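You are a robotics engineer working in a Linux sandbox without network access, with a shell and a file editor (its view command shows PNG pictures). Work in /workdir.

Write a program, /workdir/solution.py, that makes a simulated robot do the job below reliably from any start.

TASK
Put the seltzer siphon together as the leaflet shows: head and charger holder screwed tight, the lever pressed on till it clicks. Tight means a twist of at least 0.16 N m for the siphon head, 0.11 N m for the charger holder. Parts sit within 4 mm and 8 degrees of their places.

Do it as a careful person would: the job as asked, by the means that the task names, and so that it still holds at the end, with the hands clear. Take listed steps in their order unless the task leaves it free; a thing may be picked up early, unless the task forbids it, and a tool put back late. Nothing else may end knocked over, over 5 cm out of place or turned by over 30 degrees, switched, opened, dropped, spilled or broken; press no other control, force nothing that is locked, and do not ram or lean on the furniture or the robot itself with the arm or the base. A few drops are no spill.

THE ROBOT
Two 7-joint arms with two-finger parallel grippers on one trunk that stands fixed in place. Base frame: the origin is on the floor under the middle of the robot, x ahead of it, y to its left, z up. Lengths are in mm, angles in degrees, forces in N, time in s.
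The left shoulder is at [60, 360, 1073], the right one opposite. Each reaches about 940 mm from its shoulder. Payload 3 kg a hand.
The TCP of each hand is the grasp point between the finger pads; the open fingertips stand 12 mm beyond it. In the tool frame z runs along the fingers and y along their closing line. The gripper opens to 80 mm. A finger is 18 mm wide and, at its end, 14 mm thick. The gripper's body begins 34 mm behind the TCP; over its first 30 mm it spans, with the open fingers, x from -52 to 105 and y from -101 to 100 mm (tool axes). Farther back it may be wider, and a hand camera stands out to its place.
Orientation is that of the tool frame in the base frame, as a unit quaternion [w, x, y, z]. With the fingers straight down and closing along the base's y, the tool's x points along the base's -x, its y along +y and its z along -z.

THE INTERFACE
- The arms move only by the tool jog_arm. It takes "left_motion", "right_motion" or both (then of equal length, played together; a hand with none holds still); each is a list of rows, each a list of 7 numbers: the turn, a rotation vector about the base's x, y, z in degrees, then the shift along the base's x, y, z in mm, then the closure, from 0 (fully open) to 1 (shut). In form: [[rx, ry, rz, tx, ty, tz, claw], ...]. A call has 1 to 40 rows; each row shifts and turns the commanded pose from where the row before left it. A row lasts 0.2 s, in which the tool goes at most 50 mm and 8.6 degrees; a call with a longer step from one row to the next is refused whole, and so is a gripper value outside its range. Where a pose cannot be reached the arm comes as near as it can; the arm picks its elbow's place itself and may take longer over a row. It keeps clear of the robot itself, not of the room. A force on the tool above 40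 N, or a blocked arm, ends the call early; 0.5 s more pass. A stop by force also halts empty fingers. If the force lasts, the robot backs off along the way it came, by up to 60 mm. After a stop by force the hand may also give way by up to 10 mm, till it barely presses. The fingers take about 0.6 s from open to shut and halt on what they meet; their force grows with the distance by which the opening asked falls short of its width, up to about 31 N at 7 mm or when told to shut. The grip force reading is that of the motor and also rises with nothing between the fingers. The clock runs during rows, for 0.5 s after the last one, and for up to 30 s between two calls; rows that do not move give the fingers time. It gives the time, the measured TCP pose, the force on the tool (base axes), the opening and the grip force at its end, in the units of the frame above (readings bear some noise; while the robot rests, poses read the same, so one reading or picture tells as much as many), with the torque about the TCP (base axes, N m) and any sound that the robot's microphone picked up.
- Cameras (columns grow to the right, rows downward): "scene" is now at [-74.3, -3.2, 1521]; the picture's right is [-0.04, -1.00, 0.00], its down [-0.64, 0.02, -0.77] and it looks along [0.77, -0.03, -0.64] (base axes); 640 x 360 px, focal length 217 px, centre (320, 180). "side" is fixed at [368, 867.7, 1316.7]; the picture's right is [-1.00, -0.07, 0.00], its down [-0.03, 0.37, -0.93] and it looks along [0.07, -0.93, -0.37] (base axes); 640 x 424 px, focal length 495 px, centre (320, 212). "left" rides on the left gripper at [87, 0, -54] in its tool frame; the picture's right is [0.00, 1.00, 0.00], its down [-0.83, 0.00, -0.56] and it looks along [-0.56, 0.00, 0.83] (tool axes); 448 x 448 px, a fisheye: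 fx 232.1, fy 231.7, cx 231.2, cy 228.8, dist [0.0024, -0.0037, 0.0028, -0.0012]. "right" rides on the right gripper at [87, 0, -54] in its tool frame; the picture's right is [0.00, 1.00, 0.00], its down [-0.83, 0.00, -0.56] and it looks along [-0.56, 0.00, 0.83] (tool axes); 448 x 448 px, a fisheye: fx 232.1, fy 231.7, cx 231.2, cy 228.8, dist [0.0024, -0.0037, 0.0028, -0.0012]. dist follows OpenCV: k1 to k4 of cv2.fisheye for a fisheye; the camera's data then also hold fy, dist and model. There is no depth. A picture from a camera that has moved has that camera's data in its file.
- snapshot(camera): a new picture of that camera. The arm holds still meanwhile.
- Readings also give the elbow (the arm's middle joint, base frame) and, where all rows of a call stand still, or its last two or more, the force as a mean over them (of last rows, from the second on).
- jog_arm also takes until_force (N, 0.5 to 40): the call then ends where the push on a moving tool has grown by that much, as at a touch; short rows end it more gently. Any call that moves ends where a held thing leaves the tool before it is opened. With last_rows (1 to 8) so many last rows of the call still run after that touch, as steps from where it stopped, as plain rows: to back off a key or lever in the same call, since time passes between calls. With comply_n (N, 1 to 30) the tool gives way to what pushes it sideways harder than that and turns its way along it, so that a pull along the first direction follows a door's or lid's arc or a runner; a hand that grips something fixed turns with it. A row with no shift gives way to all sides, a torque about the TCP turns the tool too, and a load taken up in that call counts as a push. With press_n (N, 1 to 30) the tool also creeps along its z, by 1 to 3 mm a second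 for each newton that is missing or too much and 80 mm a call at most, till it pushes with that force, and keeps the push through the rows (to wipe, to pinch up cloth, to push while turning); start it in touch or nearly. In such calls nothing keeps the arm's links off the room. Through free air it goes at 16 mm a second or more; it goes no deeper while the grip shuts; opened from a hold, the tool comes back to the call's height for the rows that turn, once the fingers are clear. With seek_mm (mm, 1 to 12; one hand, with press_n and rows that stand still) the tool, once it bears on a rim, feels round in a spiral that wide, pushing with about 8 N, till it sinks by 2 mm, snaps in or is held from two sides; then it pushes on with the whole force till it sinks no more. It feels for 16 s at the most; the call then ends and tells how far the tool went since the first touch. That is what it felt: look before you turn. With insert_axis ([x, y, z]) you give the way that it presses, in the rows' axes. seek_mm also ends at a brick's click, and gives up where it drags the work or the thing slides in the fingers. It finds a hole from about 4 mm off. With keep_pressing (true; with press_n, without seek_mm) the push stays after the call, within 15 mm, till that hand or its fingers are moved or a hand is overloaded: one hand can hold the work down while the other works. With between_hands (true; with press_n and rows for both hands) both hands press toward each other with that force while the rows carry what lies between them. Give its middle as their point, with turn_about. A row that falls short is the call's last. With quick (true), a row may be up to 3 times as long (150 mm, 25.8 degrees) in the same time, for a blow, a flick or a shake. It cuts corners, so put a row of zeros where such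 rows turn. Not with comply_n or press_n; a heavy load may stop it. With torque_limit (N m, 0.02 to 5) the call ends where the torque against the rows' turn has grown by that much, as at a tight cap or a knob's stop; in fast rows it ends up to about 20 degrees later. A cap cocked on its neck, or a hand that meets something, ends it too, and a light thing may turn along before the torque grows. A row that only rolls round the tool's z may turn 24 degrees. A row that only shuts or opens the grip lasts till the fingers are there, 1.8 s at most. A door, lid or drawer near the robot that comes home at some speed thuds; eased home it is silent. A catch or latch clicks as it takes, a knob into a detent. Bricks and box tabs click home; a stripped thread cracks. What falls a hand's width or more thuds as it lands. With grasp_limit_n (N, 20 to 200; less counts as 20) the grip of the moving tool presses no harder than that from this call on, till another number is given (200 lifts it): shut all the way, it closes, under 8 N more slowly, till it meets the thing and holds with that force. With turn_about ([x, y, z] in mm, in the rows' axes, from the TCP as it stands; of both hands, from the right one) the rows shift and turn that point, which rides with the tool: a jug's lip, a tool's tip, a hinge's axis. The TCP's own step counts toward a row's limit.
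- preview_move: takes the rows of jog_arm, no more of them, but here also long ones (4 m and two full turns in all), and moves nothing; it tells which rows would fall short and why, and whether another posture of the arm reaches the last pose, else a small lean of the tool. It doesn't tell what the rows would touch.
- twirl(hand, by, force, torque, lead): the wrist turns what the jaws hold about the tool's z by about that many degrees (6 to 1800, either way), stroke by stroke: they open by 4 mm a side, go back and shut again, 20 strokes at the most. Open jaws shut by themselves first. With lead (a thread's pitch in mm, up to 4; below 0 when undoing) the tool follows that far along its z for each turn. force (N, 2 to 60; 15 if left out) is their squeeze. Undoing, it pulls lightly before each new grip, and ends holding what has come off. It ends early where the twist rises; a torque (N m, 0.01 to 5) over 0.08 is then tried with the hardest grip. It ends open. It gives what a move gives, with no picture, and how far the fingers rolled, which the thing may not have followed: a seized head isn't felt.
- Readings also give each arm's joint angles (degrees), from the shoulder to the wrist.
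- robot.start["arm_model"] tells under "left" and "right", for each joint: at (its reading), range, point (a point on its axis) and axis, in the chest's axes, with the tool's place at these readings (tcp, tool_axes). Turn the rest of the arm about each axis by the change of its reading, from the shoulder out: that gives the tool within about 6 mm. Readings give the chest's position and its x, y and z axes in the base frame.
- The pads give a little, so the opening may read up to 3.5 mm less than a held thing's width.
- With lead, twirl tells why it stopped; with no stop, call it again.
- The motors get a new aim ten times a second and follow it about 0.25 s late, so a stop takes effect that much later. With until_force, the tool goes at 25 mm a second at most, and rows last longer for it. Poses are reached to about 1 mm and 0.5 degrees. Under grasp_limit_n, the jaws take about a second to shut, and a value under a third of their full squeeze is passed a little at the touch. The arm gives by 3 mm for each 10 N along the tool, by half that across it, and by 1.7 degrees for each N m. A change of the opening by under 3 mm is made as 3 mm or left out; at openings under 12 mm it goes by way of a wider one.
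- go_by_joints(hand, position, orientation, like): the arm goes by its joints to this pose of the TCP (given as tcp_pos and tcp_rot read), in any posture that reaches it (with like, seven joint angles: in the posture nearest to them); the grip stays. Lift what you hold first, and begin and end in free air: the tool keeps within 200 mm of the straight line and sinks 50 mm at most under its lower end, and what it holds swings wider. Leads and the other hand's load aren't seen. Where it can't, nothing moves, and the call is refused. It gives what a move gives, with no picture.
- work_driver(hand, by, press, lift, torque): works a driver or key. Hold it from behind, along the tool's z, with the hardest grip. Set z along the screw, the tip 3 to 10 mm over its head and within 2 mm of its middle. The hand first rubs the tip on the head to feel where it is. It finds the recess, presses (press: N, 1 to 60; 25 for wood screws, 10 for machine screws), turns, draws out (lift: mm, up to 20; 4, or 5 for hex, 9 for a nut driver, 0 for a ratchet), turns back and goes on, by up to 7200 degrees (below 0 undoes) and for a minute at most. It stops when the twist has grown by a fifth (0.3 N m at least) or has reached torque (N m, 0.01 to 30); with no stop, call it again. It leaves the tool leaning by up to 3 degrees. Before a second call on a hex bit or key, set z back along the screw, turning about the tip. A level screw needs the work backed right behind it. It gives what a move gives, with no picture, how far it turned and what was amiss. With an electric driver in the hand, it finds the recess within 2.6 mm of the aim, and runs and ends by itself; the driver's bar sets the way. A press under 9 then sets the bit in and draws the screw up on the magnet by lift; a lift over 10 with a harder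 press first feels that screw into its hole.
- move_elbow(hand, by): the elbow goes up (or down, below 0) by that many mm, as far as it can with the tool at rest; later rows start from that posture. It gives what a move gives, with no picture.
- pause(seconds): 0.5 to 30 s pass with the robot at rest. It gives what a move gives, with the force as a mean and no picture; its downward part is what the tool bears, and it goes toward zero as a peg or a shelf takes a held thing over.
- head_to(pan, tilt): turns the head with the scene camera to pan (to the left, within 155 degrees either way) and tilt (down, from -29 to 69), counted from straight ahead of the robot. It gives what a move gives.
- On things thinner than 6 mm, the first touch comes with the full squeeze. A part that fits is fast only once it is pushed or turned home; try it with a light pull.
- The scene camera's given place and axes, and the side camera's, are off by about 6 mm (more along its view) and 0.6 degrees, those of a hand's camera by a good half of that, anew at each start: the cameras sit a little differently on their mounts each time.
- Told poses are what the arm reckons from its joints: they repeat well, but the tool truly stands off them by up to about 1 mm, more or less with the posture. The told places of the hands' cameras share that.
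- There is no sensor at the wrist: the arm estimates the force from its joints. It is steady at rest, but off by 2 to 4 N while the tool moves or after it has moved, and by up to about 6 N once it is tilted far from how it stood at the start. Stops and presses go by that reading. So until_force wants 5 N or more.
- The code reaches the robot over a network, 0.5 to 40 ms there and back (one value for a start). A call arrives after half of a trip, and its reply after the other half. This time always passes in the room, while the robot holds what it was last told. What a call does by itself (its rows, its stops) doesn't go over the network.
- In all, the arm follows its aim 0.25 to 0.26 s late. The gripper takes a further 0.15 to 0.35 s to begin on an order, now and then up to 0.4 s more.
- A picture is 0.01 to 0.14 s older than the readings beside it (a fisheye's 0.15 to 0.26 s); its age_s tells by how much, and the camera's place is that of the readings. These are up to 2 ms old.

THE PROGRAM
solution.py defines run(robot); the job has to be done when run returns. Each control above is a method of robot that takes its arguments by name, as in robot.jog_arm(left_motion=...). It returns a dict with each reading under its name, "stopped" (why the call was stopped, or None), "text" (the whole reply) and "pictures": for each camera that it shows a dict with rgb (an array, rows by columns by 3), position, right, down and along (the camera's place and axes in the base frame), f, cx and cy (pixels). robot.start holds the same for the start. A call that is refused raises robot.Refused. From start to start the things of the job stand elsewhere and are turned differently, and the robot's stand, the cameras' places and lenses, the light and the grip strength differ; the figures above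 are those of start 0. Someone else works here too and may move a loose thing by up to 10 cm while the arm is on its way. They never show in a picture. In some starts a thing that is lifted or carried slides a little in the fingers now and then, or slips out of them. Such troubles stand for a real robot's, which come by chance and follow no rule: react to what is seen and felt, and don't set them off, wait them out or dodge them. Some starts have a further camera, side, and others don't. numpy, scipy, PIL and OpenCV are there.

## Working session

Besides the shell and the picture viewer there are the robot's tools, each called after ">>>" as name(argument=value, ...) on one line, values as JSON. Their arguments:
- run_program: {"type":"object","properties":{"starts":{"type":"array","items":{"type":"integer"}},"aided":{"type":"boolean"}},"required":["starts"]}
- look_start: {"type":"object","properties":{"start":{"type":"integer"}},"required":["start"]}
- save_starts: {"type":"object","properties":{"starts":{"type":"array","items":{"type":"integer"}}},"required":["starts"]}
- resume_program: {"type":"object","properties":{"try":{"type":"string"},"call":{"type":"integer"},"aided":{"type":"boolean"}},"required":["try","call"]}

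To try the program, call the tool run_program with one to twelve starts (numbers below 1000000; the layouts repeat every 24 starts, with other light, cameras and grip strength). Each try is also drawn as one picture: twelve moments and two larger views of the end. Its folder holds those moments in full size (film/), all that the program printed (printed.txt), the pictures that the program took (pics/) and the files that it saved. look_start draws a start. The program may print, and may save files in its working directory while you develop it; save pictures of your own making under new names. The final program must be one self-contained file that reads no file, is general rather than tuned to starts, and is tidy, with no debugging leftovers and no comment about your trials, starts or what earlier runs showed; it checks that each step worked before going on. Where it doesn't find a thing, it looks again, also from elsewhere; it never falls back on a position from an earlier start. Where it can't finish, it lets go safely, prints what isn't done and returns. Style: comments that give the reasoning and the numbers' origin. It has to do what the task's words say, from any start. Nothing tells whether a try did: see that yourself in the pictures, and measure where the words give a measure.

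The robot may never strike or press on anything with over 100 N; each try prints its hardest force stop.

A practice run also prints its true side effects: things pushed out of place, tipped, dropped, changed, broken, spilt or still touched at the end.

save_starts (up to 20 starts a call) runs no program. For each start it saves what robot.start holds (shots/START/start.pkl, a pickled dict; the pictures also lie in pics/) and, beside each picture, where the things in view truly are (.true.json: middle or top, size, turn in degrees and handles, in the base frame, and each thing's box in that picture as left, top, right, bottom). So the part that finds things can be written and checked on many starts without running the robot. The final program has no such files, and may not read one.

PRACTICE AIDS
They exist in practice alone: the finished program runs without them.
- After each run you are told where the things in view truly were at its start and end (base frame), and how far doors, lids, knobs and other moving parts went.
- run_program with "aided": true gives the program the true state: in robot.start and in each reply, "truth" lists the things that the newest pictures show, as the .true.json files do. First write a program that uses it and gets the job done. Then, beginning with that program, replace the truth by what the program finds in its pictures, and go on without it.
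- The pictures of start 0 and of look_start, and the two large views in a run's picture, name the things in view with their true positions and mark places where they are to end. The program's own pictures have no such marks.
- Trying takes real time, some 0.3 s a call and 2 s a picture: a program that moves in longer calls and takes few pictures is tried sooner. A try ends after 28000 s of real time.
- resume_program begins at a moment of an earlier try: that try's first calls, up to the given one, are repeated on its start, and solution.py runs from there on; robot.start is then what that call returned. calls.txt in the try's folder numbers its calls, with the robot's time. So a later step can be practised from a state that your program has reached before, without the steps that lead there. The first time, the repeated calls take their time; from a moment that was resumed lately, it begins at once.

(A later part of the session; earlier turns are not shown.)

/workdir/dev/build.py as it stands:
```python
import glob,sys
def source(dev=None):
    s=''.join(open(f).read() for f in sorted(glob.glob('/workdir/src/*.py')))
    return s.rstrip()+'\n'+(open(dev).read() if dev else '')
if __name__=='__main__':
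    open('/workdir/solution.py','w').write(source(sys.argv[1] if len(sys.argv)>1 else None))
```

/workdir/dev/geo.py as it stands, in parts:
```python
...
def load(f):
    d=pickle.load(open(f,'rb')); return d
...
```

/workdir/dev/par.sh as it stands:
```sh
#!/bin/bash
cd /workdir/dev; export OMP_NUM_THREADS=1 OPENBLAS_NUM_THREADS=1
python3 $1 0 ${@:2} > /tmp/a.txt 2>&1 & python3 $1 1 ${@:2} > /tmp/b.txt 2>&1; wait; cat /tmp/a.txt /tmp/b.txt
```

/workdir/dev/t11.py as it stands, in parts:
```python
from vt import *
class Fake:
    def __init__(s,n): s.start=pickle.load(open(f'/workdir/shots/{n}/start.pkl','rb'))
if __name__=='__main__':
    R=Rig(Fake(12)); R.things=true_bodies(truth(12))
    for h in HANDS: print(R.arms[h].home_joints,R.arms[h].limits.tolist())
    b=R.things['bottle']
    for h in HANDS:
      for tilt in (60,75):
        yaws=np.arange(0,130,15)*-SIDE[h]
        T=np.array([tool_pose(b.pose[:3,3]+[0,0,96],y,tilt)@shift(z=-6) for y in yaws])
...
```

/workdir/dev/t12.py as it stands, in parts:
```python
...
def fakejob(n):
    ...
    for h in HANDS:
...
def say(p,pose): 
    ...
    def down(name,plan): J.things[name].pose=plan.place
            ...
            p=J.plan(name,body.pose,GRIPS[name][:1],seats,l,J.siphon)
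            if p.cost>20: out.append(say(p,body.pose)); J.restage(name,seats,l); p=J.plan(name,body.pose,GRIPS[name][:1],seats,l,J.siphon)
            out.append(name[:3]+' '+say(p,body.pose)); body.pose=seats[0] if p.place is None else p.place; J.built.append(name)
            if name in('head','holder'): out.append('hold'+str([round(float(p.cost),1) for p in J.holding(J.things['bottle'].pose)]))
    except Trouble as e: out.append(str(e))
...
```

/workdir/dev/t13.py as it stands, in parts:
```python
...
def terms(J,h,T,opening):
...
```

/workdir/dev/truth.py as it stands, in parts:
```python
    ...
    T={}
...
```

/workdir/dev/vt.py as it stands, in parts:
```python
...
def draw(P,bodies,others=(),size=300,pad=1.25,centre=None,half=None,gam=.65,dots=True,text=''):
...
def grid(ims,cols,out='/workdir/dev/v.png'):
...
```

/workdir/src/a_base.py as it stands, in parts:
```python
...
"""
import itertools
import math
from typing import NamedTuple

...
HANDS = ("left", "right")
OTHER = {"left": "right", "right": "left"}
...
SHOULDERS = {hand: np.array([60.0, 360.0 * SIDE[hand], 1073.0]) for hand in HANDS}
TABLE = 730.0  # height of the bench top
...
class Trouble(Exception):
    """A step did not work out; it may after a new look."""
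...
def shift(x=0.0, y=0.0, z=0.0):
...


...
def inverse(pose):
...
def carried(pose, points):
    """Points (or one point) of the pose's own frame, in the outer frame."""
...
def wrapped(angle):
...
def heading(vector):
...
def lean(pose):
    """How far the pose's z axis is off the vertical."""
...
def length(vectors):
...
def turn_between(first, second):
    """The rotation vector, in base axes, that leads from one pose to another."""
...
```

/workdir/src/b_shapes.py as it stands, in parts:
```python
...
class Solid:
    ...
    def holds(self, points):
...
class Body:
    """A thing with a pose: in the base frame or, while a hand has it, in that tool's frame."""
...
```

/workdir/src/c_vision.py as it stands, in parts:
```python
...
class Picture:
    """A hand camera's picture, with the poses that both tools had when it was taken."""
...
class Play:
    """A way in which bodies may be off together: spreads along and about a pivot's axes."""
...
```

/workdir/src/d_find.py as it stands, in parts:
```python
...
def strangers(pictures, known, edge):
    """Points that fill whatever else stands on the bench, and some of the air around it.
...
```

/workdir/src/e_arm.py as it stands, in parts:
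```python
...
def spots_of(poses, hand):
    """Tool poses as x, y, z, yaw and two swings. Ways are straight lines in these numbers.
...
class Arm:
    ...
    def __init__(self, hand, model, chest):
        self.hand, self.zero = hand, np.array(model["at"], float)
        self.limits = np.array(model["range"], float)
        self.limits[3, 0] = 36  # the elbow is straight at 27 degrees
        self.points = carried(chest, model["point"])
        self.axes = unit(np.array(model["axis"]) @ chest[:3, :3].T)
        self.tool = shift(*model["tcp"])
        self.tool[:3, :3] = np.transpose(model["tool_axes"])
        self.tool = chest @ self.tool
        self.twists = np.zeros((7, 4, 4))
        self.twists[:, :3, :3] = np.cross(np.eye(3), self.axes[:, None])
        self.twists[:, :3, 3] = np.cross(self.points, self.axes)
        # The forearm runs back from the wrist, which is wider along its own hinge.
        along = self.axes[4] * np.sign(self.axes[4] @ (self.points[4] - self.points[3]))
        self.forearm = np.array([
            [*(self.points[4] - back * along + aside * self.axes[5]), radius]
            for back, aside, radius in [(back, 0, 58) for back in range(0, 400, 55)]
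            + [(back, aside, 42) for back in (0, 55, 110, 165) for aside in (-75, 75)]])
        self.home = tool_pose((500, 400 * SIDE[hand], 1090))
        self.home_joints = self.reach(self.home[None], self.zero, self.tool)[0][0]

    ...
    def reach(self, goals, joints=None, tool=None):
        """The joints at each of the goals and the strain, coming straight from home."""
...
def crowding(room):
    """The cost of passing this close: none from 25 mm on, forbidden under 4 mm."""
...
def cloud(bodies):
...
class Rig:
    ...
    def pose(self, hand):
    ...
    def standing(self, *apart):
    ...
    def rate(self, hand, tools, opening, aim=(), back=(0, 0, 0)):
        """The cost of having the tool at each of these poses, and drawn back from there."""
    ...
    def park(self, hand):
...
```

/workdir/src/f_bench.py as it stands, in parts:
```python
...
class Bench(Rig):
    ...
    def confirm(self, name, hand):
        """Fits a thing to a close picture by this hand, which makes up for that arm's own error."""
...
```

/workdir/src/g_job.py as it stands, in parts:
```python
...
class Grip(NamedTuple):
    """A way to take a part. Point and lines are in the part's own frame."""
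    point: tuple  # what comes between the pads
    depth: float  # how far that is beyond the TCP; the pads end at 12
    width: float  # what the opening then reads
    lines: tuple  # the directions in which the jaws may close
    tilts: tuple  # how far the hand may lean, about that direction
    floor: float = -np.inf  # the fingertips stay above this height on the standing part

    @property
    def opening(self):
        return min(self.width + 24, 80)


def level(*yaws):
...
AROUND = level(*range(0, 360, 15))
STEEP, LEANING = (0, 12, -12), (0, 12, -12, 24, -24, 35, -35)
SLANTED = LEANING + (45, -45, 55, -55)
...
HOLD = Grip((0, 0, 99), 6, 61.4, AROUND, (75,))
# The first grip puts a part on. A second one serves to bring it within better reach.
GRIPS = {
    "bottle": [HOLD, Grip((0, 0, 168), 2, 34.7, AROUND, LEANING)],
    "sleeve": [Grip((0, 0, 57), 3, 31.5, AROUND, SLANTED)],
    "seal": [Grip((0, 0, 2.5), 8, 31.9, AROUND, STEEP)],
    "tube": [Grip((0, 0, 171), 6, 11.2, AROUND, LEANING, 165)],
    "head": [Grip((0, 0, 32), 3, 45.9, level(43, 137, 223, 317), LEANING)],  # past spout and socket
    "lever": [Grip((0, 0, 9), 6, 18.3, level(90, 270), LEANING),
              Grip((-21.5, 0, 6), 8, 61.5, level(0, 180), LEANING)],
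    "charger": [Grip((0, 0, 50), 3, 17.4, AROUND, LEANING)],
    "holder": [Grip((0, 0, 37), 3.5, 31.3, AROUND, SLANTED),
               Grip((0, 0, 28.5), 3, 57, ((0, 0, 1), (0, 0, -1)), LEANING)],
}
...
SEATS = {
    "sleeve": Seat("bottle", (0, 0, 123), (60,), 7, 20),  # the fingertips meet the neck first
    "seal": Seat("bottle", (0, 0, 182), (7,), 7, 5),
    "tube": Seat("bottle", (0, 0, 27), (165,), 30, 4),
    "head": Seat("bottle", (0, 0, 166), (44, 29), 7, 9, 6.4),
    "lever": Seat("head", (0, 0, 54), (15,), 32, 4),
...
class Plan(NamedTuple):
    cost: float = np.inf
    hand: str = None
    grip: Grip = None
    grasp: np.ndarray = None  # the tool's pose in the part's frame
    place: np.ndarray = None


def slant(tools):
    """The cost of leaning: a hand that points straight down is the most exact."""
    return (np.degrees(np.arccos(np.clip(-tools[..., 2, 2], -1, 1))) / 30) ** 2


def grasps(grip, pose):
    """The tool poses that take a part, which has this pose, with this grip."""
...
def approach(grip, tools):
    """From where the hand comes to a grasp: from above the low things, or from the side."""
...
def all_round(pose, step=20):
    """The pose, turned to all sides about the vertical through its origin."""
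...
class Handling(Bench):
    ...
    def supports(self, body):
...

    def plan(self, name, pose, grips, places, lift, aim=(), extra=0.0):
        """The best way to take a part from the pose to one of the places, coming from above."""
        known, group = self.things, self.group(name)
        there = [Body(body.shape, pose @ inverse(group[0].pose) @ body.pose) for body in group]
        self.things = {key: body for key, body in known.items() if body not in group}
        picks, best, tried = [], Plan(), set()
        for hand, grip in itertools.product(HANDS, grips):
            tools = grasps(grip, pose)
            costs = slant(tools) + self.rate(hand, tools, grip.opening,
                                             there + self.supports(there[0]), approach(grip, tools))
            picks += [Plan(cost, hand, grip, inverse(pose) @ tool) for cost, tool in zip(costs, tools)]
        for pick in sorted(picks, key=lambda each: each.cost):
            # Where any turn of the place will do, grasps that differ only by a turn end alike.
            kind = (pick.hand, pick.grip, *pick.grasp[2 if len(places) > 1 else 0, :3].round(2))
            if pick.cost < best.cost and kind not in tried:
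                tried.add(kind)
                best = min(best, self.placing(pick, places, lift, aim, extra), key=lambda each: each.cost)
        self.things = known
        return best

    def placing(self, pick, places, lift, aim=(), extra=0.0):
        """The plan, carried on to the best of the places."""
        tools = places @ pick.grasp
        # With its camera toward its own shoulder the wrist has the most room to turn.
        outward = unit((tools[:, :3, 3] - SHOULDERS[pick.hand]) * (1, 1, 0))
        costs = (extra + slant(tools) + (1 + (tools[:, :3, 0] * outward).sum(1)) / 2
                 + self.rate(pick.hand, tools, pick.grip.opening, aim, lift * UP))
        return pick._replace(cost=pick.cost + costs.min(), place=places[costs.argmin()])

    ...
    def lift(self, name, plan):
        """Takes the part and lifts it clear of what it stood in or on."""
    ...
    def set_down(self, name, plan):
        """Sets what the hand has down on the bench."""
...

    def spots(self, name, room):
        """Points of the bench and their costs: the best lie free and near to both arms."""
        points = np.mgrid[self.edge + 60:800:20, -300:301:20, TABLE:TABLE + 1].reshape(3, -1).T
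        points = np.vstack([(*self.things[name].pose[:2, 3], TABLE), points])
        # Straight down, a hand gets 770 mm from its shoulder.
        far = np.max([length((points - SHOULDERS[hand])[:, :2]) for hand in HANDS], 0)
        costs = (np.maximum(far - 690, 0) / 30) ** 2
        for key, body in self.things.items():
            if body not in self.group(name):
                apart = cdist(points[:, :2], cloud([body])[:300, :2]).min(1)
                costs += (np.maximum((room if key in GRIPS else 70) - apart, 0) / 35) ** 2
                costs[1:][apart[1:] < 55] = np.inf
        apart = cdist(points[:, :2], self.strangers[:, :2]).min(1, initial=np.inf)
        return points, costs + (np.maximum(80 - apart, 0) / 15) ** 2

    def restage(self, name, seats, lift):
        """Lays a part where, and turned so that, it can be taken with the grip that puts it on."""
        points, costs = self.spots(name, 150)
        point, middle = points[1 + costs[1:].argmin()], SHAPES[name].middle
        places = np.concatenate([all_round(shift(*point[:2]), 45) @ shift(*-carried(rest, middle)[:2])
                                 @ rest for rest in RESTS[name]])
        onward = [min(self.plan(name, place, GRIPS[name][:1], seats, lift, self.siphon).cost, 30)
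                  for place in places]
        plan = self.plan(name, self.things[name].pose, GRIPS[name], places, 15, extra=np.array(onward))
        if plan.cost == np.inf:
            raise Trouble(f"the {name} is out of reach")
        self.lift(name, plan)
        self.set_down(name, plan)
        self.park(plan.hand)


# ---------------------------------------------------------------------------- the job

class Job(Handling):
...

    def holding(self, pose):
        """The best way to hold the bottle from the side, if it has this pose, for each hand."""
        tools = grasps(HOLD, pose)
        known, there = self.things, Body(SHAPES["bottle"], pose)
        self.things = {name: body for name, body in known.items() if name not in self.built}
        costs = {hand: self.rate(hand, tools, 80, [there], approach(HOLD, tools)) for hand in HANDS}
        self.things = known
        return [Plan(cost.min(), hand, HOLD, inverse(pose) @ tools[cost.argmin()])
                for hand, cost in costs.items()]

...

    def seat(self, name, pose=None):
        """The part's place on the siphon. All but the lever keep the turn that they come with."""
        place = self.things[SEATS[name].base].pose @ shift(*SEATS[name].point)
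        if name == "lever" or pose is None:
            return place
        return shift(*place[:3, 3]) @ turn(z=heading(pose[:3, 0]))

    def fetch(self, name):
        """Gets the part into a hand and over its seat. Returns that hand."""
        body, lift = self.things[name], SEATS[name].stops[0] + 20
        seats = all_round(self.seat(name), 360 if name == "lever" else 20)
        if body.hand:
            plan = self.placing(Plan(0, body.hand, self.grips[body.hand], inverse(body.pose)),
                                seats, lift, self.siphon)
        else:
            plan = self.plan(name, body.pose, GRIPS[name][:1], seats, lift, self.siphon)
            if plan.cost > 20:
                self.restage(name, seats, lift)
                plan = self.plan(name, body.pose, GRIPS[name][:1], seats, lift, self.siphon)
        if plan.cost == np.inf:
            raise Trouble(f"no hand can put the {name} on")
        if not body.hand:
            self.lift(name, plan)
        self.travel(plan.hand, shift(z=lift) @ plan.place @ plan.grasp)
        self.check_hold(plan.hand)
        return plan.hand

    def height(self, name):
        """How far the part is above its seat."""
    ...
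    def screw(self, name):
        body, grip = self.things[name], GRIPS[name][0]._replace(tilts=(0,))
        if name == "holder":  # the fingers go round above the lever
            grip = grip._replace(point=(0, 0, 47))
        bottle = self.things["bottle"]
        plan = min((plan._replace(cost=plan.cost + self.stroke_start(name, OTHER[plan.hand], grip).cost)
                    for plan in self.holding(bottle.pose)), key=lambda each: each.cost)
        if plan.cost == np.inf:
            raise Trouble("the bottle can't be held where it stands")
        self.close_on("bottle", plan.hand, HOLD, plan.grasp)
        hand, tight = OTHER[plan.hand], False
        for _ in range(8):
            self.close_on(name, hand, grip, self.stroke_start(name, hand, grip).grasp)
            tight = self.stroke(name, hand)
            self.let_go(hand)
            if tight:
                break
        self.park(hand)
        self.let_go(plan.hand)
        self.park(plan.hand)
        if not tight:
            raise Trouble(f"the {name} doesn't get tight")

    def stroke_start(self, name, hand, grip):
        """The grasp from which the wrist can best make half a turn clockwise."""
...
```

```bash
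cd /workdir && python3 - <<'EOF'
p='src/e_arm.py'; s=open(p).read()
s=s.replace('''        self.forearm = np.array([
            [*(self.points[4] - back * self.axes[4] + aside''','''        along = self.axes[4] * np.sign(self.axes[4] @ (self.points[4] - self.points[3]))
        self.forearm = np.array([
            [*(self.points[4] - back * along + aside''')
open(p,'w').write(s)
p='src/g_job.py'; s=open(p).read()
s=s.replace('''31.5, AROUND, LEANING)],''','''31.5, AROUND, SLANTED)],''')
open(p,'w').write(s)
EOF
dev/par.sh t12.py
```

```text
0 6s [bottle r7/0->[650.  40.]] sle l2/24 sea r0/12 tub l0/12 hea r1/0 hold[1.6, 1.6] lev r0/0 cha l0/0 INF the holder is out of reach
2 1s sle l2/24 sea l0/0 tub l1/24 hea r1/12 hold[1.7, 1.7] lev r2/24 cha r0/0 hol r5/35 hold[1.7, 1.6]
4 2s [bottle r7/0->[585. 140.]] sle l2/24 sea r0/0 tub l1/12 hea r1/0 hold[2.0, 1.8] lev r0/0 cha r0/0 hol r5/45 hold[2.0, 1.7]
6 2s [bottle r10/12->[634. 120.]] sle l2/24 sea r2/12 tub l0/12 hea r1/0 hold[1.7, 2.9] INF the lever is out of reach
8 5s [bottle r9/0->[649. -40.]] sle l1/12 sea l1/12 tub l0/12 hea r1/0 hold[1.7, 1.6] lev r2/24 cha l0/12 INF [holder r11/24->[669. 140.]] hol l9/12 hold[1.7, 1.6]
10 2s [bottle r10/0->[643. -80.]] sle l3/35 sea l0/12 tub l3/35 hea r0/0 hold[1.7, 1.7] INF the lever is out of reach
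12 1s sle l2/24 sea l0/0 tub l1/12 hea r1/12 hold[1.6, 1.9] lev r1/12 cha l0/0 hol r7/12 hold[1.6, 1.6]
14 1s sle l1/12 sea l0/0 tub l0/0 hea r1/0 hold[1.6, 1.7] lev r0/0 cha r1/24 hol r7/24 hold[1.6, 1.6]
16 5s [bottle r8/0->[ 585. -140.]] sle l2/12 sea l0/0 tub l0/0 hea l1/0 hold[1.7, 1.8] lev r0/12 cha l0/0 INF the holder is out of reach
18 1s sle l2/24 sea l1/0 tub l0/12 hea r1/0 hold[1.6, 1.6] lev r0/0 cha r2/24 hol r13/12 hold[1.6, 1.6]
20 2s [bottle l7/0->[650.  80.]] sle l2/24 sea r0/0 tub l0/0 hea r1/12 hold[1.6, 2.5] lev r1/0 cha r0/0 hol r6/24 hold[1.6, 2.5]
22 1s [bottle r7/0->[627. 100.]] sle l2/24 sea r0/0 tub l1/24 hea r1/0 hold[1.7, 2.2] lev r0/0 cha r0/0 hol r13/12 hold[1.7, 1.6]
1 3s [bottle l6/0->[ 607. -100.]] sle l2/24 sea l0/0 tub l0/12 hea r0/0 hold[1.7, 1.6] INF [lever r2/24->[592. 105.]] lev r0/0 cha r0/12 hol r6/24 hold[1.7, 1.6]
3 1s sle l2/24 sea r0/0 tub l0/0 hea r0/0 hold[1.7, 1.7] lev r0/0 cha r2/24 hol r5/45 hold[1.7, 1.7]
5 2s [bottle l17/12->[730.   0.]] sle l2/24 sea r2/12 tub l0/12 hea r1/12 hold[5.3, 1.7] lev l4/0 cha r1/24 hol r5/35 hold[1.7, 1.6]
7 6s [bottle r6/0->[ 620. -100.]] sle l1/24 sea l0/0 tub l0/12 hea r1/0 hold[1.6, 1.6] lev r0/0 cha l0/12 INF [holder r10/12->[671.  40.]] hol l7/12 hold[1.6, 1.6]
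9 1s sle l2/24 sea l1/12 tub l1/24 hea r0/0 hold[1.7, 1.8] INF [lever r9/24->[598. 165.]] lev l0/0 cha r0/12 hol r5/35 hold[1.7, 1.6]
11 2s [bottle r5/0->[629. -20.]] sle l2/24 sea r0/0 tub r0/12 hea r0/0 hold[1.6, 1.7] lev r0/0 cha r0/0 hol r5/45 hold[1.6, 1.7]
13 1s [bottle r7/0->[596. 100.]] sle l2/24 sea r0/0 tub l0/0 hea r0/0 hold[1.7, 2.1] lev r4/0 cha l1/12 hol r5/45 hold[1.7, 2.1]
15 4s sle l2/24 sea l0/0 tub l0/0 hea r0/0 hold[1.7, 1.6] lev r0/0 cha r0/12 INF the holder is out of reach
17 2s [bottle l4/0->[650.   0.]] sle l2/24 sea r0/0 tub r0/12 hea r1/0 hold[2.1, 1.7] lev r3/12 cha l1/12 hol r5/35 hold[2.1, 1.7]
19 6s [bottle r7/0->[595. 120.]] sle l2/24 sea r0/0 tub l0/12 hea r0/0 hold[1.7, 1.7] lev l0/12 cha r0/0 INF [holder r7/24->[575. -40.]] hol r5/35 hold[1.7, 1.7]
21 2s [bottle r12/0->[ 628. -140.]] sle l1/24 sea l0/0 tub l0/12 hea l1/0 hold[4.3, 1.6] lev l4/24 cha l3/24 hol r12/12 hold[1.6, 1.6]
23 6s [bottle r12/0->[ 645. -120.]] sle l2/24 sea r0/0 tub l0/12 hea r0/0 hold[2.9, 1.6] lev r4/35 cha l2/24 INF [holder l13/35->[625. 120.]] hol l5/35 hold[1.9, 1.6]
```

```bash
cd /workdir/dev && cat > t14.py <<'EOF'
from t13 import *
for n,name,h in ((16,'holder','right'),(15,'holder','left'),(0,'holder','right')):
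    J=fakejob(n); b=J.things[name]; del J.things['bottle']
    print('==',n,b.middle,heading(b.pose[:3,2]),length((b.middle-SHOULDERS[h])[:2]),heading(b.middle-SHOULDERS[h]))
    for g in GRIPS[name]:
        T=grasps(g,b.pose); j,st=J.arms[h].reach(T); r=J.rate(h,T,g.opening,[b],approach(g,T))
        for t,s,c in zip(T,st,r):
            if np.isfinite(s): print(round(np.degrees(np.arccos(-t[2,2]))),'cam',(t[2,0]>0),c,end=' '); terms(J,h,t,g.opening)
EOF
python3 t14.py | cut -c1-150 | grep -v "holder 1[0-9]"
```

```text
== 16 [ 875.25 -103.97  746.  ] -174.0 854.5055352750272 17.434723505616272
24 cam True 0.7192193506714264 right strain [0.72] [[   8.   78.   18.   50.  -36.   33. -151.]] table 6.4 1
35 cam True 0.060636291584295454 right strain [0.06] [[   8.   75.   13.   58.  -51.   18. -134.]] table 6.1 1
45 cam True 0.8944887497512576 right strain [0.1] [[  12.   76.    3.   57.  -69.    7. -109.]] table 5.8 1
   head 19.5 ball 40 [ -50.  -50. -130.]
55 cam True inf right strain [0.9] [[ 19.  79. -13.  48. -99.   2. -64.]] table 2.0 32
   head 2.8 ball 40 [ -50.  -50. -130.]
24 cam False 0.6059806340283136 right strain [0.48] [[19. 76. -1. 51. -8. 30. 18.]] table 6.4 0
35 cam False inf right strain [0.] [[ 22.  74.  -7.  62. -10.  11.  25.]] table -1.7 33
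45 cam False inf right strain [0.02] [[ 28.  76. -18.  65.  -8.  -3.  33.]] table -21.5 33
   head 11.4 ball 50 [ 114.   16. -207.]
55 cam False inf right strain [0.78] [[ 36.  83. -31.  65.   1. -14.  38.]] table -40.9 33
   head 10.8 ball 50 [ 115.    5. -207.]
== 15 [827.18  40.83 746.  ] 137.0 830.9267809999874 -22.58873909709899
12 cam True inf left strain [2.03] [[  10.   79.   27.   45.  -27.   49. -194.]] table 6.9 1
   tube 22.1 ball 50 [-104.  -51. -207.]
   charger 1.9 ball 30 [ -0.  80. -55.]
24 cam True inf left strain [0.16] [[   0.   76.   34.   61.  -37.   30. -189.]] table 6.4 1
   tube 21.5 ball 50 [ -99.  -60. -207.]
   charger 3.6 ball 30 [  0.  80. -55.]
35 cam True 3.304330605675432 left strain [0.15] [[  -7.   79.   40.   67.  -51.   17. -183.]] table 6.1 1
   charger 7.2 ball 30 [  0.  80. -55.]
   rack 17.8 ball 14 [  0. -48. -55.]
12 cam False inf left strain [1.24] [[ 17.  77.   9.  45.  -6.  47. -21.]] table 6.9 0
   charger 1.9 ball 10 [  0. -80. -55.]
   rack 14.6 ball 33 [ 90.   0. -66.]
24 cam False inf left strain [0.] [[ 13.  70.  13.  63.  -3.  25. -26.]] table 6.4 0
   seal 18.2 ball 33 [ 90.   0. -66.]
   charger 3.6 ball 10 [ -0. -80. -55.]
   rack 3.5 ball 33 [ 90.   0. -66.]
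35 cam False inf left strain [0.] [[  8.  70.  20.  71.  -1.   9. -33.]] table -1.7 33
   seal 12.1 ball 33 [ 90.   0. -66.]
   charger 7.2 ball 10 [ -0. -80. -55.]
   rack 3.3 ball 33 [ 90.   0. -66.]
   peg 11.5 ball 33 [ 90.   0. -66.]
45 cam False inf left strain [0.] [[  1.  75.  30.  74.  -2.  -2. -41.]] table -21.5 33
   seal 17.1 ball 33 [ 90.  -0. -66.]
   charger 12.0 ball 10 [  0. -80. -55.]
   rack 3.2 ball 33 [ 90.  -0. -66.]
   peg 8.1 ball 33 [ 90.  -0. -66.]
55 cam False inf left strain [0.8] [[ -7.  83.  43.  74. -10. -11. -48.]] table -40.9 33
   seal 23.4 ball 41 [  58.  -66. -207.]
   charger 17.1 ball 10 [ -0. -80. -55.]
   rack -2.0 ball 26 [ -0.  48. -55.]
   peg 15.3 ball 33 [ 90.   0. -66.]
== 0 [841.25 -32.02 746.  ] 176.0 847.3034705463754 22.773541217829262
24 cam True inf right strain [0.64] [[  16.   77.   15.   50.  -40.   37. -130.]] table 6.4 1
   rack 0.1 ball 9 [  0. -45. -25.]
35 cam True inf right strain [0.05] [[  18.   73.    9.   58.  -55.   26. -112.]] table 6.1 1
   seal 19.6 ball 32 [-39.   0. -61.]
   rack -0.5 ball 9 [ -0. -45. -25.]
45 cam True inf right strain [0.01] [[ 22.  73.   1.  59. -72.  19. -90.]] table 5.8 1
   seal 10.5 ball 32 [-39.   0. -61.]
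   rack -2.1 ball 10 [  0. -80. -55.]
   peg 18.2 ball 32 [-39.   0. -61.]
55 cam True inf right strain [0.03] [[ 27.  73.  -7.  59. -93.  19. -65.]] table 2.0 32
   seal 7.2 ball 32 [-39.   0. -61.]
   rack -2.8 ball 10 [  0. -80. -55.]
   peg 8.0 ball 32 [-39.   0. -61.]
24 cam False inf right strain [0.44] [[ 26.  75.  -3.  52. -16.  33.  41.]] table 6.4 0
   seal -5.1 ball 33 [ 90.  -0. -66.]
   rack 0.1 ball 4 [  0.  45. -25.]
   peg -3.6 ball 33 [ 90.  -0. -66.]
35 cam False inf right strain [0.] [[ 31.  73. -12.  61. -23.  18.  55.]] table -1.7 33
   seal -21.9 ball 33 [ 90.  -0. -66.]
   rack -0.5 ball 4 [  0.  45. -25.]
   peg -17.2 ball 33 [ 90.  -0. -66.]
45 cam False inf right strain [0.01] [[ 39.  75. -26.  64. -29.   8.  72.]] table -21.5 33
   seal -4.5 ball 33 [ 90.   0. -66.]
   rack -2.1 ball 30 [  0.  80. -55.]
   peg -21.2 ball 33 [ 90.   0. -66.]
55 cam False inf right strain [0.35] [[ 49.  82. -45.  65. -34.   0.  94.]] table -40.9 33
   seal -3.0 ball 34 [ 55.   0. -75.]
   rack -2.8 ball 30 [  0.  80. -55.]
   peg -5.1 ball 33 [ 90.   0. -66.]
```

```bash
cd /workdir && python3 - <<'EOF'
p='src/g_job.py'; s=open(p).read()
def rep(a,b):
    global s
    assert s.count(a)==1,a
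    s=s.replace(a,b)
def between(a,b,new):
    global s
    i=s.index(a); j=s.index(b,i); s=s[:i]+new+s[j:]
rep('''on the standing part

    @property
    def opening(self):
        return min(self.width + 24, 80)''','''on the standing part
    spare: float = 22.0  # how much wider the jaws open

    @property
    def opening(self):
        return min(self.width + self.spare, 80)''')
rep('''Grip((-21.5, 0, 6), 8, 61.5, level(0, 180), LEANING)]''','''Grip((-21.5, 0, 6), 8, 61.5, level(0, 180), LEANING, spare=12)]''')
rep('''               Grip((0, 0, 28.5), 3, 57, ((0, 0, 1), (0, 0, -1)), LEANING)],''','''               Grip((0, 0, 30), 7, 31.3, AROUND, LEANING, spare=10),
               Grip((0, 0, 28.5), 6, 57, ((0, 0, 1), (0, 0, -1)), LEANING, spare=12)],''')
rep("A second one serves to bring it","Further ones serve to bring it")
rep('''    return (np.degrees(np.arccos(np.clip(-tools[..., 2, 2], -1, 1))) / 30) ** 2''','''    tilt = np.degrees(np.arccos(np.clip(-tools[..., 2, 2], -1, 1)))
    return (tilt / 30) ** 2 + (np.maximum(tilt - 60, 0) / 5) ** 2''')
between('    def plan(self, name','    def placing(','''    @contextlib.contextmanager
    def without(self, bodies):
        """For planning with things that will be elsewhere by then."""
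        known = self.things
        self.things = {name: body for name, body in known.items() if body not in bodies}
        yield
        self.things = known

    def picks(self, group, grips):
        """The ways to take the group by its first body, the best one first."""
        pose, picks = group[0].pose, []
        for hand, grip in itertools.product(HANDS, grips):
            tools = grasps(grip, pose)
            costs = slant(tools) + self.rate(hand, tools, grip.opening,
                                             group + self.supports(group[0]), approach(grip, tools))
            picks += [Plan(cost, hand, grip, inverse(pose) @ tool)
                      for cost, tool in zip(costs, tools) if cost < np.inf]
        return sorted(picks, key=COST)

    def plan(self, name, pose, grips, places, lift, aim=(), extra=0.0):
        """The best way to take a part from the pose to one of the places, coming from above."""
        group, best, tried = self.group(name), Plan(), set()
        there = [Body(body.shape, pose @ inverse(group[0].pose) @ body.pose) for body in group]
        with self.without(group):
            for pick in self.picks(there, grips):
                # Where any turn of the place will do, grasps that differ by a turn end alike.
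                kind = (pick.hand, pick.grip, *pick.grasp[2 if len(places) > 1 else 0, :3].round(2))
                if pick.cost < best.cost and kind not in tried:
                    tried.add(kind)
                    best = min(best, self.placing(pick, places, lift, aim, extra), key=COST)
        return best

''')
rep('''    place: np.ndarray = None

''','''    place: np.ndarray = None


COST = operator.attrgetter("cost")

''')
between('    def spots(self, name','# ---------------------------------------------------------------------------- the job','''    def spots(self, name, room):
        """Points of the bench, first the part's own, and their costs.

        The best ones have this much room around them and lie near to both arms.
        """
        points = np.mgrid[self.edge + 60:800:20, -300:301:20, TABLE:TABLE + 1].reshape(3, -1).T
        points = np.vstack([(*self.things[name].pose[:2, 3], TABLE), points])
        # Straight down, a hand gets 770 mm from its shoulder.
        far = np.max([length((points - SHOULDERS[hand])[:, :2]) for hand in HANDS], 0)
        costs = (np.maximum(far - 690, 0) / 30) ** 2
        for body in self.standing(*self.group(name)):
            apart = cdist(points[:, :2], cloud([body])[:300, :2]).min(1)
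            costs += (np.maximum(room - apart, 0) / 35) ** 2
            costs[1:][apart[1:] < 50] = np.inf
        apart = cdist(points[:, :2], self.strangers[:, :2]).min(1, initial=np.inf)
        return points, costs + (np.maximum(80 - apart, 0) / 15) ** 2

    def detour(self, name, seats, lift):
        """A plan to lay a part where, and turned so that, it can well be taken to be put on."""
        points, costs = self.spots(name, 170)
        point, middle = points[1 + costs[1:].argmin()], SHAPES[name].middle
        places = np.concatenate([all_round(shift(*point[:2]), 45) @ shift(*-carried(rest, middle)[:2])
                                 @ rest for rest in RESTS[name]])
        onward = [min(self.plan(name, place, GRIPS[name][:1], seats, lift, self.siphon).cost, 40)
                  for place in places]
        return self.plan(name, self.things[name].pose, GRIPS[name], places, 15, extra=np.array(onward))


''')
between('    def holding(self, pose)','    def seat(self','''    def holds(self, pose):
        """The ways to hold the bottle from the side if it has this pose, the best one first."""
        with self.without(self.siphon):
            return self.picks([Body(SHAPES["bottle"], pose)], [HOLD])

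    def blocking(self, name, points):
        """What it costs to take a part while the siphon stands at each of the points."""
        radius = 60 if SEATS[name].base == "head" else 31  # with the spout, or the bottle alone
        least = np.full(len(points), 30.0)
        with self.without(self.siphon):
            picks = self.picks([self.things[name]], GRIPS[name])
        for hand, grip in {(pick.hand, pick.grip) for pick in picks}:
            own = [pick for pick in picks if (pick.hand, pick.grip) == (hand, grip)]
            tools = self.things[name].pose @ np.array([pick.grasp for pick in own])
            arm = self.arms[hand]
            for pick, balls in zip(own, arm.balls(arm.reach(tools)[0], tools, grip.opening)):
                balls = balls[balls[:, 2] - balls[:, 3] < TABLE + 260]
                room = (cdist(points[:, :2], balls[:, :2]) - balls[:, 3]).min(1) - radius
                least = np.minimum(least, pick.cost + crowding(room) + 2 * (grip != GRIPS[name][0]))
        return least

    def make_room(self, name):
        """Moves the bottle, if need be, to where both hands can work on it and round it."""
        bottle = self.things[name]
        points, costs = self.spots(name, 100)
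        costs += sum(self.blocking(part, points) for part in SEATS
                     if self.things.get(part) in self.standing(*self.siphon))
        costs[1:] += 3 + length(points[1:] - points[0]) / 200
        chosen = np.argsort(costs)[:12]
        places = np.array([shift(*points[n] - points[0]) @ bottle.pose for n in chosen])
        costs = costs[chosen] + [min(map(COST, self.holds(place)), default=np.inf) / 2
                                 for place in places]
        if chosen[costs.argmin()] != 0:
            grips = GRIPS[name][:2 if len(self.built) == 1 else 1]  # the neck is free only at first
            places = np.concatenate([all_round(place, 45) for place in places])
            plan = self.plan(name, bottle.pose, grips, places, 15, extra=np.repeat(costs, 8))
            if plan.cost == np.inf:
                raise Trouble("the bottle can't be brought to a free place")
            self.lift(name, plan)
            self.set_down(name, plan)
            Play(self.siphon, [0, 0, 1, 0, 0, 0]).set(TABLE - bottle.pose[2, 3])
            self.confirm(name, plan.hand)
            self.park(plan.hand)

''')
rep('''            if plan.cost > 20:
                self.restage(name, seats, lift)
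''','''            detour = self.detour(name, seats, lift) if plan.cost > 12 else plan
            if detour.cost + 3 < plan.cost:
                self.lift(name, detour)
                self.set_down(name, detour)
                self.park(detour.hand)
''')
between('        bottle = self.things["bottle"]\n        plan = min((plan._replace','        if plan.cost == np.inf:\n            raise Trouble("the bottle can\'t be held','''        strain = {hand: self.stroke_start(name, OTHER[hand], grip).cost for hand in HANDS}
        plan = min((hold._replace(cost=hold.cost + strain[hold.hand])
                    for hold in self.holds(self.things["bottle"].pose)), key=COST, default=Plan())
''')
open(p,'w').write(s)
p='src/a_base.py'; s=open(p).read()
s=s.replace("import itertools\nimport math\n","import contextlib\nimport itertools\nimport math\nimport operator\n")
open(p,'w').write(s)
p='dev/t12.py'; s=open(p).read()
between("            if p.cost>20:","            out.append(name[:3]","""            d=J.detour(name,seats,l) if p.cost>12 else p
            if d.cost+3<p.cost: out.append(say(p,body.pose)); lift(name,d); down(name,d); p=J.plan(name,body.pose,GRIPS[name][:1],seats,l,J.siphon)
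""")
rep("str([round(float(p.cost),1) for p in J.holding(J.things['bottle'].pose)])","str([p.hand[0]+'%.0f'%p.cost for p in J.holds(J.things['bottle'].pose)[:1]])")
open(p,'w').write(s)
EOF
cat > dev/ed.py <<'EOF'
# tiny editing helpers: with F('src/x.py') as f: f.rep(a,b); f.between(a,b,new)
class F:
    def __init__(s,p): s.p='/workdir/'+p; s.s=open(s.p).read()
    def __enter__(s): return s
    def __exit__(s,t,*a):
        if t is None: open(s.p,'w').write(s.s)
    def rep(s,a,b):
        assert s.s.count(a)==1,(s.s.count(a),a)
        s.s=s.s.replace(a,b)
    def between(s,a,b,new):
        i=s.s.index(a); j=s.s.index(b,i+1) if b else len(s.s); s.s=s.s[:i]+new+s.s[j:]
EOF
dev/par.sh t12.py
```

```text
0 9s [bottle r29/0->[650.  80.]] sle l2/24 sea r0/0 tub l0/12 hea r1/0 hold['r17'] lev r0/0 cha l1/24 INF [holder r11/24->[ 621. -120.]] hol r5/35 hold['r17']
2 2s sle l2/24 sea l0/0 tub l1/24 hea r1/12 hold['l17'] lev r2/24 cha r0/0 hol r5/35 hold['r17']
4 3s [bottle r16/0->[585. 120.]] sle l2/24 sea r0/12 tub l1/12 hea r1/0 hold['l17'] lev r0/0 cha r0/0 hol r5/35 hold['r17']
6 3s [bottle r28/12->[634. 180.]] sle l2/24 sea l0/0 tub l0/12 hea r1/12 hold['l17'] lev l1/24 cha l0/0 hol r7/24 hold['r17']
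8 7s [bottle r27/0->[649. -40.]] sle l1/12 sea l1/12 tub l0/12 hea r1/0 hold['r17'] lev r2/24 cha l0/12 INF [holder r9/24->[649. 209.]] hol l7/24 hold['r17']
10 3s [bottle r25/0->[643. 100.]] sle l3/35 sea r1/12 tub l3/35 hea r1/0 hold['r17'] INF [lever r1/12->[ 658. -115.]] lev r0/0 cha r0/12 hol r5/45 hold['r17']
12 2s sle l2/24 sea l0/0 tub l1/12 hea r1/12 hold['l17'] lev r1/12 cha l0/0 hol r12/24 hold['l17']
14 7s [bottle l24/0->[ 621. -140.]] sle l2/24 sea l0/0 tub l0/12 hea r1/0 hold['r17'] lev r6/24 cha l1/24 l22/12 [holder l5/0->[592.  60.]] hol l5/35 hold['l17']
16 2s [bottle r21/0->[585. -20.]] sle l2/12 sea l0/0 tub l0/0 hea r1/12 hold['l17'] lev r0/0 cha l1/12 hol r5/35 hold['l17']
18 6s [bottle r23/0->[650.  60.]] sle l2/24 sea l0/0 tub l0/12 hea r0/0 hold['r17'] lev r0/0 cha r2/24 r84/12 [holder r6/12->[ 621. -120.]] hol r5/35 hold['r17']
20 3s [bottle l17/0->[650.  80.]] sle l2/24 sea r0/0 tub l0/0 hea r1/12 hold['l17'] lev r1/0 cha r0/0 hol r8/24 hold['l17']
22 7s [bottle r18/0->[627. 100.]] sle l2/24 sea r0/0 tub l1/24 hea r1/0 hold['l17'] lev r0/0 cha r0/0 r51/0 [holder r6/12->[647. -80.]] hol l5/35 hold['r17']
1 4s [bottle l19/0->[607. -80.]] sle l2/24 sea l0/0 tub l0/12 hea r0/0 hold['r17'] INF [lever r2/24->[592. 145.]] lev r0/0 cha r0/12 hol r8/24 hold['r17']
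3 2s sle l2/24 sea r0/0 tub l0/0 hea r0/0 hold['r17'] lev r0/0 cha r2/24 hol r5/45 hold['r17']
5 4s sle l2/24 sea r0/12 tub l1/12 hea r1/12 hold['r17'] INF [lever l1/0->[ 628. -140.]] lev l0/12 cha r2/24 hol r5/35 hold['r17']
7 6s [bottle r18/0->[ 620. -100.]] sle l1/24 sea l0/0 tub l0/12 hea r1/0 hold['r17'] lev r0/0 cha l0/12 hol INF hold['r17']
9 3s [bottle r22/0->[613. 160.]] sle l2/24 sea r0/0 tub l1/24 hea r0/0 hold['r17'] lev r4/0 cha r0/0 hol r5/45 hold['r17']
11 3s [bottle r14/0->[629. -40.]] sle l2/24 sea r0/0 tub r0/12 hea r0/0 hold['l17'] lev r0/0 cha r0/0 hol r5/45 hold['l17']
13 8s [bottle r21/0->[ 596. -120.]] sle l2/24 sea l0/0 tub l0/0 hea r0/0 hold['r17'] lev l4/12 cha l0/0 r83/12 [holder r5/12->[576. 120.]] hol l5/35 hold['r17']
15 3s [bottle l22/0->[605.   0.]] sle l2/24 sea l0/0 tub l0/0 hea r0/0 hold['r17'] INF [lever r0/0->[ 605. -158.]] lev r0/0 cha r0/12 hol l6/35 hold['r17']
17 3s [bottle l20/0->[650. -60.]] sle l2/24 sea r0/12 tub r0/12 hea r1/0 hold['l17'] lev r3/12 cha l0/12 hol r5/35 hold['l17']
19 8s [bottle r21/0->[595. 120.]] sle l2/24 sea r0/0 tub l0/12 hea r0/0 hold['l17'] lev l0/12 cha r0/0 INF [holder r7/24->[ 615. -120.]] hol r5/35 hold['l17']
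21 9s [bottle r35/0->[708. -80.]] sle l1/24 sea l0/0 tub l0/12 hea r1/0 hold['l17'] INF [lever l4/12->[628. 102.]] lev r0/0 cha l3/35 r24/12 [holder r7/24->[648.  60.]] hol r5/45 hold['l17']
23 2s [bottle r29/0->[645. 160.]] sle l1/12 sea r0/12 tub l0/0 hea r1/12 hold['l17'] lev r1/12 cha r0/0 hol r6/35 hold['l17']
```

```bash
cd /workdir && cat > dev/wrap.py <<'EOF'


# ======================= development logging (not part of the final program)
import pickle, sys, time, traceback
np.set_printoptions(precision=1, suppress=True, linewidth=200)
_NAMES = {'siphon body': 'bottle', 'neck sleeve': 'sleeve', 'red seal': 'seal', 'riser tube': 'tube', 'siphon head': 'head', 'siphon lever': 'lever', 'soda charger': 'charger', 'charger holder': 'holder'}
_S = {'n': 0, 'truth': {}, 'job': None, 'calls': 0, 'scores': [], 'log': None}
def _log(*a):
    if _S['log'] is None: _S['log'] = open('log.txt', 'w')
    j = _S['job']
    print('c%d t%.0f' % (_S['calls'], j.now['time'] if j else 0), *a, file=_S['log'], flush=True)
class _Robot:
    def __init__(s, r): s.r = r; s.start = r.start; s.Refused = r.Refused
    def __getattr__(s, k):
        def call(**kw):
            r = getattr(s.r, k)(**kw); _S['calls'] += 1
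            t = r.get('truth') or []
            if k == 'snapshot':
                for x in (t.get('things', []) if isinstance(t, dict) else t):
                    if x['name'] in _NAMES: _S['truth'][_NAMES[x['name']]] = x
            if r.get('stopped') or r.get('heard') or 'short' in r.get('text', ''):
                h = 'left' if 'left_motion' in kw else 'right'
                _log('   !', h[0], str(r.get('stopped'))[:110], r.get('heard') or '', 'F', r.get(h + '_contact_force'), [l[:150] for l in r['text'].split('\n') if 'short' in l] or '')
            return r
        return call
def _err(job, name):
    t = _S['truth'].get(name); b = job.things.get(name)
    if b is None: return name + ' unknown'
    pose = job.pose(b.hand) @ b.pose if b.hand else b.pose
    if not t: return '%s@%s' % (name, pose[:3, 3])
    c = {'head': (19, 14, 32.3), 'lever': (-21.5, 0, 8.5)}.get(name, (0, 0, b.shape.middle[2]))
    s = '%s err%s' % (name, carried(pose, c) - t['centre'])
    if name in ('head', 'lever'): s += ' dyaw %.1f' % wrapped(heading(pose[:3, 0]) - t['yaw'])
    if t['tilt'] or lean(pose) > .7: s += ' lean %.1f/%s' % (lean(pose), t['tilt'])
    return s
def _patch(cls, k, after):
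    f = getattr(cls, k)
    def g(self, *a, **kw):
        _S['job'] = self; _S['scores'] = []; r = None
        try:
            r = f(self, *a, **kw); return r
        finally: after(self, r, *a, **kw)
    setattr(cls, k, g)
_agreement = agreement
def agreement(*a, **k):
    v = _agreement(*a, **k); _S['scores'].append(round(float(v), 2)); return v
_look0 = Rig.look
def _look(self, *hands):
    _S['truth'] = {}
    P = _look0(self, *hands); _S['n'] += 1
    pickle.dump({'pics': [(p.hand, p.data) for p in P], 'tools': {h: b.pose for h, b in P[0].tools.items()}, 'open': {h: self.opening(h) for h in HANDS},
                 'mounts': {h: m.pose for h, m in self.mounts.items()}, 'things': {k: (b.pose, b.hand) for k, b in self.things.items()}, 'built': list(self.built),
                 'truth': dict(_S['truth']), 'by': sys._getframe(1).f_code.co_name, 'strangers': self.strangers.astype(np.int16), 'edge': self.edge}, open('k%03d.pkl' % _S['n'], 'wb'))
    return P
Rig.look = _look
def _name(job, body): return next(k for k, b in job.things.items() if b is body)
def _six(T): return np.r_[T[:3, 3], turn_between(np.eye(4), T)]
_patch(Bench, 'survey', lambda s, r, *a: _log('survey k%d missing' % _S['n'], r, 'edge', s.edge, 'strangers', len(s.strangers), '; '.join(_err(s, k) for k in s.things)))
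_patch(Bench, 'confirm', lambda s, r, n, h, *a, **k: _log(' confirm k%d' % _S['n'], h[0], _err(s, n), _S['scores']))
_patch(Bench, 'sight', lambda s, r, h, b=None: _log(' sight k%d' % _S['n'], _err(s, 'head' if 'head' in s.built else 'bottle'), '|', (_err(s, _name(s, b)) + ' slid %s' % _six(_S['grasp'] @ b.pose) if 'grasp' in _S else '') if b else '', _S['scores']))
_patch(Job, 'inspect', lambda s, r, n, *a: _log(' inspect', _err(s, n), 'off', (s.things[n].pose - s.seat(n))[:3, 3], _S['scores']))
def _took(s, r, n, p):
    _S['grasp'] = p.grasp; _log('take', n, p.hand, 'cost %.1f' % p.cost, 'at', spots_of(s.pose(p.hand), p.hand)[0], 'op', s.opening(p.hand), s.now[p.hand + '_grip_force'])
_patch(Handling, 'take', _took)
_patch(Handling, 'sink', lambda s, r, h, *a, **k: _log(' sank', [round(s.height(k), 1) for k in SEATS if k in s.things and s.things[k].hand == h and SEATS[k].base in s.built], 'at', spots_of(s.pose(h), h)[0], 'op', s.opening(h)))
_patch(Job, 'stroke', lambda s, r, n, h: _log(' stroke', n, 'turned %.0f' % s.turned[n], 'tight', r, 'z %.1f' % s.pose(h)[2, 3], _S.pop('tw', '')))
_patch(Job, 'twist', lambda s, r, h: _S.setdefault('tw', []).append(round(r, 2)))
_run = run
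def print(*a, file=None, _p=print, **k):
    _p(*a, file=file, **k)
    if file is None: _log('PRINT', *a)
def run(robot):
    t = time.time()
    try: _run(_Robot(robot))
    except Exception: print(traceback.format_exc()[-900:])
    _log('end; real %.0f cpu %.0f' % (time.time() - t, time.process_time()))
EOF
python3 dev/build.py dev/wrap.py && python3 -c "import solution"
```

```text
(no output)
```

>>> run_program(starts=[12], aided=true)

```text
start 12: the program ran to its end; ended at 227 s after 116 calls; force stops 0; side effects: none; picture: runs/024_start12/film.png
truly, at the start (base frame, mm): siphon body middle [633.0, -67.0, 819.0], turned 149.0 degrees; neck sleeve middle [844.0, 221.0, 779.0], turned -69.0 degrees; red seal middle [765.0, 150.0, 752.0], turned -111.0 degrees; riser tube middle [864.0, 170.0, 825.0], turned -69.0 degrees; soda charger middle [612.0, 60.0, 762.0], turned 4.0 degrees; siphon head middle [747.0, -119.0, 762.0], turned -6.0 degrees; siphon lever middle [649.0, -197.0, 738.0], turned -134.0 degrees; charger holder middle [794.0, -255.0, 746.0], turned 88.0 degrees; drying peg middle [765.0, 150.0, 743.0], turned -111.0 degrees; gold-rimmed coupe middle [735.0, 455.0, 774.0], turned -90.0 degrees; dark shelf ring middle [660.0, -500.0, 747.0], turned -90.0 degrees
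truly, at the end (base frame, mm): siphon body middle [633.0, -67.0, 819.0], turned 149.0 degrees; neck sleeve middle [844.0, 221.0, 779.0], turned -69.0 degrees; red seal middle [765.0, 150.0, 752.0], turned -111.0 degrees; riser tube middle [864.0, 170.0, 825.0], turned -69.0 degrees; soda charger middle [612.0, 60.0, 762.0], turned 4.0 degrees; siphon head middle [747.0, -119.0, 762.0], turned -6.0 degrees; siphon lever middle [649.0, -197.0, 738.0], turned -134.0 degrees; charger holder middle [794.0, -255.0, 746.0], turned 88.0 degrees; drying block middle [864.0, 170.0, 750.0], turned -69.0 degrees; drying peg middle [765.0, 150.0, 743.0], turned -111.0 degrees; gold-rimmed coupe middle [735.0, 455.0, 774.0], turned -90.0 degrees; leaflet middle [1044.0, 4.0, 863.0], turned -92.0 degrees; gold-rimmed coupe middle [835.0, 550.0, 774.0], turned -90.0 degrees; gold-rimmed coupe middle [735.0, 550.0, 774.0], turned -90.0 degrees; gold-rimmed coupe middle [635.0, 550.0, 774.0], turned -90.0 degrees; dark shelf ring middle [660.0, -500.0, 747.0], turned -90.0 degrees
sleeve: the sleeve isn't where it was
sleeve: the sleeve isn't where it was
sleeve: the sleeve isn't where it was
sleeve: the sleeve isn't where it was
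not done: [('put', 'sleeve'), ('put', 'seal'), ('put', 'tube'), ('put', 'head'), ('screw', 'head'), ('put', 'lever'), ('put', 'charger'), ('put', 'holder'), ('screw', 'holder')]
```

```bash
cd /workdir && cat >> dev/vt.py <<'EOF'
def loadk(run,*ks):
    """pictures and things as the program had them at its look number k"""
    d0=glob.glob('/workdir/runs/'+run+'*')[0]; pics=[]; mounts=None
    for k in ks[::-1]:
        d=pickle.load(open(f'{d0}/k{k:03d}.pkl','rb'))
        if mounts is None: mounts={h:Body(None,m,h) for h,m in d['mounts'].items()}; last=d
        tools={h:Body(None,T) for h,T in d['tools'].items()}
        pics=[Picture(p,h,mounts[h],tools,d['open']) for h,p in d['pics']]+pics
    return pics,{k:Body(SHAPES[k],T,h) for k,(T,h) in last['things'].items()},last
EOF
cat > dev/k.py <<'EOF'
# k.py run k:name[,name] ...   draws the estimates held at look k
from vt import *
ims=[]
for a in sys.argv[2:]:
    k,names=a.split(':'); pics,B,d=loadk(sys.argv[1],int(k))
    for P in pics:
        bs=[B[n] for n in names.split(',') if n in B]
        kw=dict(centre=np.array([228,228]),half=228) if 'all' in names else {}
        if 'all' in names: bs=list(B.values())
        ims.append(draw(P,bs,B.values(),size=330,pad=1.5,text=a+' '+P.hand+' '+str([round(float(agreement([P],b,B.values())),2) for b in bs]),**kw))
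        if 'raw' in names: ims.append(draw(P,bs,B.values(),size=330,pad=1.5,dots=False,**kw))
grid(ims,4)
EOF
cut -c1-420 runs/024_start12/log.txt | head -8; cd dev; python3 k.py 024 9:sleeve,raw 9:all 4:all
```

```text
c24 t43 survey k8 missing [] edge 538.0 strangers 16573 bottle err[-1.8  0.   0. ]; rack@[864.8 169.2 730. ]; seal err[-0.3 -0.5  0.5]; peg@[763.6 148.7 730. ]; tube err[ 1.1 -0.9  0. ]; sleeve err[ 1.3 -0.5  0.5]; head err[-0.5 -0.2 -0.4] dyaw 0.3; holder err[-0.4 -2.   0. ] lean 90.0/90; charger err[-0.8  1.3  0.4]; lever err[-0.4 -2.1  0.5] dyaw -0.1
c26 t58  confirm k9 l sleeve err[0.2 1.2 0.5] [0.83]
c29 t62  confirm k10 l sleeve err[0.2 1.2 0.5] [0.03]
c29 t62 take sleeve left cost 1.6 at [843.3 222.7 809.7 -23.6   0.  -24.3] op 53.9 0.0
c29 t62 PRINT sleeve: the sleeve isn't where it was
c53 t108 survey k18 missing [] edge 538.0 strangers 16397 bottle err[-1.8 -0.1  0. ]; rack@[865.  169.3 730. ]; seal err[-0.1 -0.5  0.5]; peg@[764.6 148.9 730. ]; tube err[ 1.5 -0.7  0. ]; sleeve err[ 1.6 -0.1  0.5]; head err[-0.7 -0.2 -0.4] dyaw 0.8; holder err[-0.6 -2.1  0. ] lean 90.0/90; charger err[-1.1  1.1  0.4]; lever err[-0.5 -2.1  0.5] dyaw -0.4
c55 t113  confirm k19 l sleeve err[2.2 0.2 0.5] [0.81]
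c58 t116  confirm k20 l sleeve err[2.2 0.2 0.5] [0.08]Traceback (most recent call last):
  File "/workdir/dev/k.py", line 10, in <module>
    ims.append(draw(P,bs,B.values(),size=330,pad=1.5,text=a+' '+P.hand+' '+str([round(float(agreement([P],b,B.values())),2) for b in bs]),**kw))
               ~~~~^^^^^^^^^^^^^^^^^^^^^^^^^^^^^^^^^^^^^^^^^^^^^^^^^^^^^^^^^^^^^^^^^^^^^^^^^^^^^^^^^^^^^^^^^^^^^^^^^^^^^^^^^^^^^^^^^^^^^^^^^^^^
  File "/workdir/dev/vt.py", line 41, in draw
    px=np.vstack([o.pixels for o in O])
    return _nx.concatenate(arrs, 0, dtype=dtype, casting=casting)
           ~~~~~~~~~~~~~~~^^^^^^^^^^^^^^^^^^^^^^^^^^^^^^^^^^^^^^^
ValueError: need at least one array to concatenate
```

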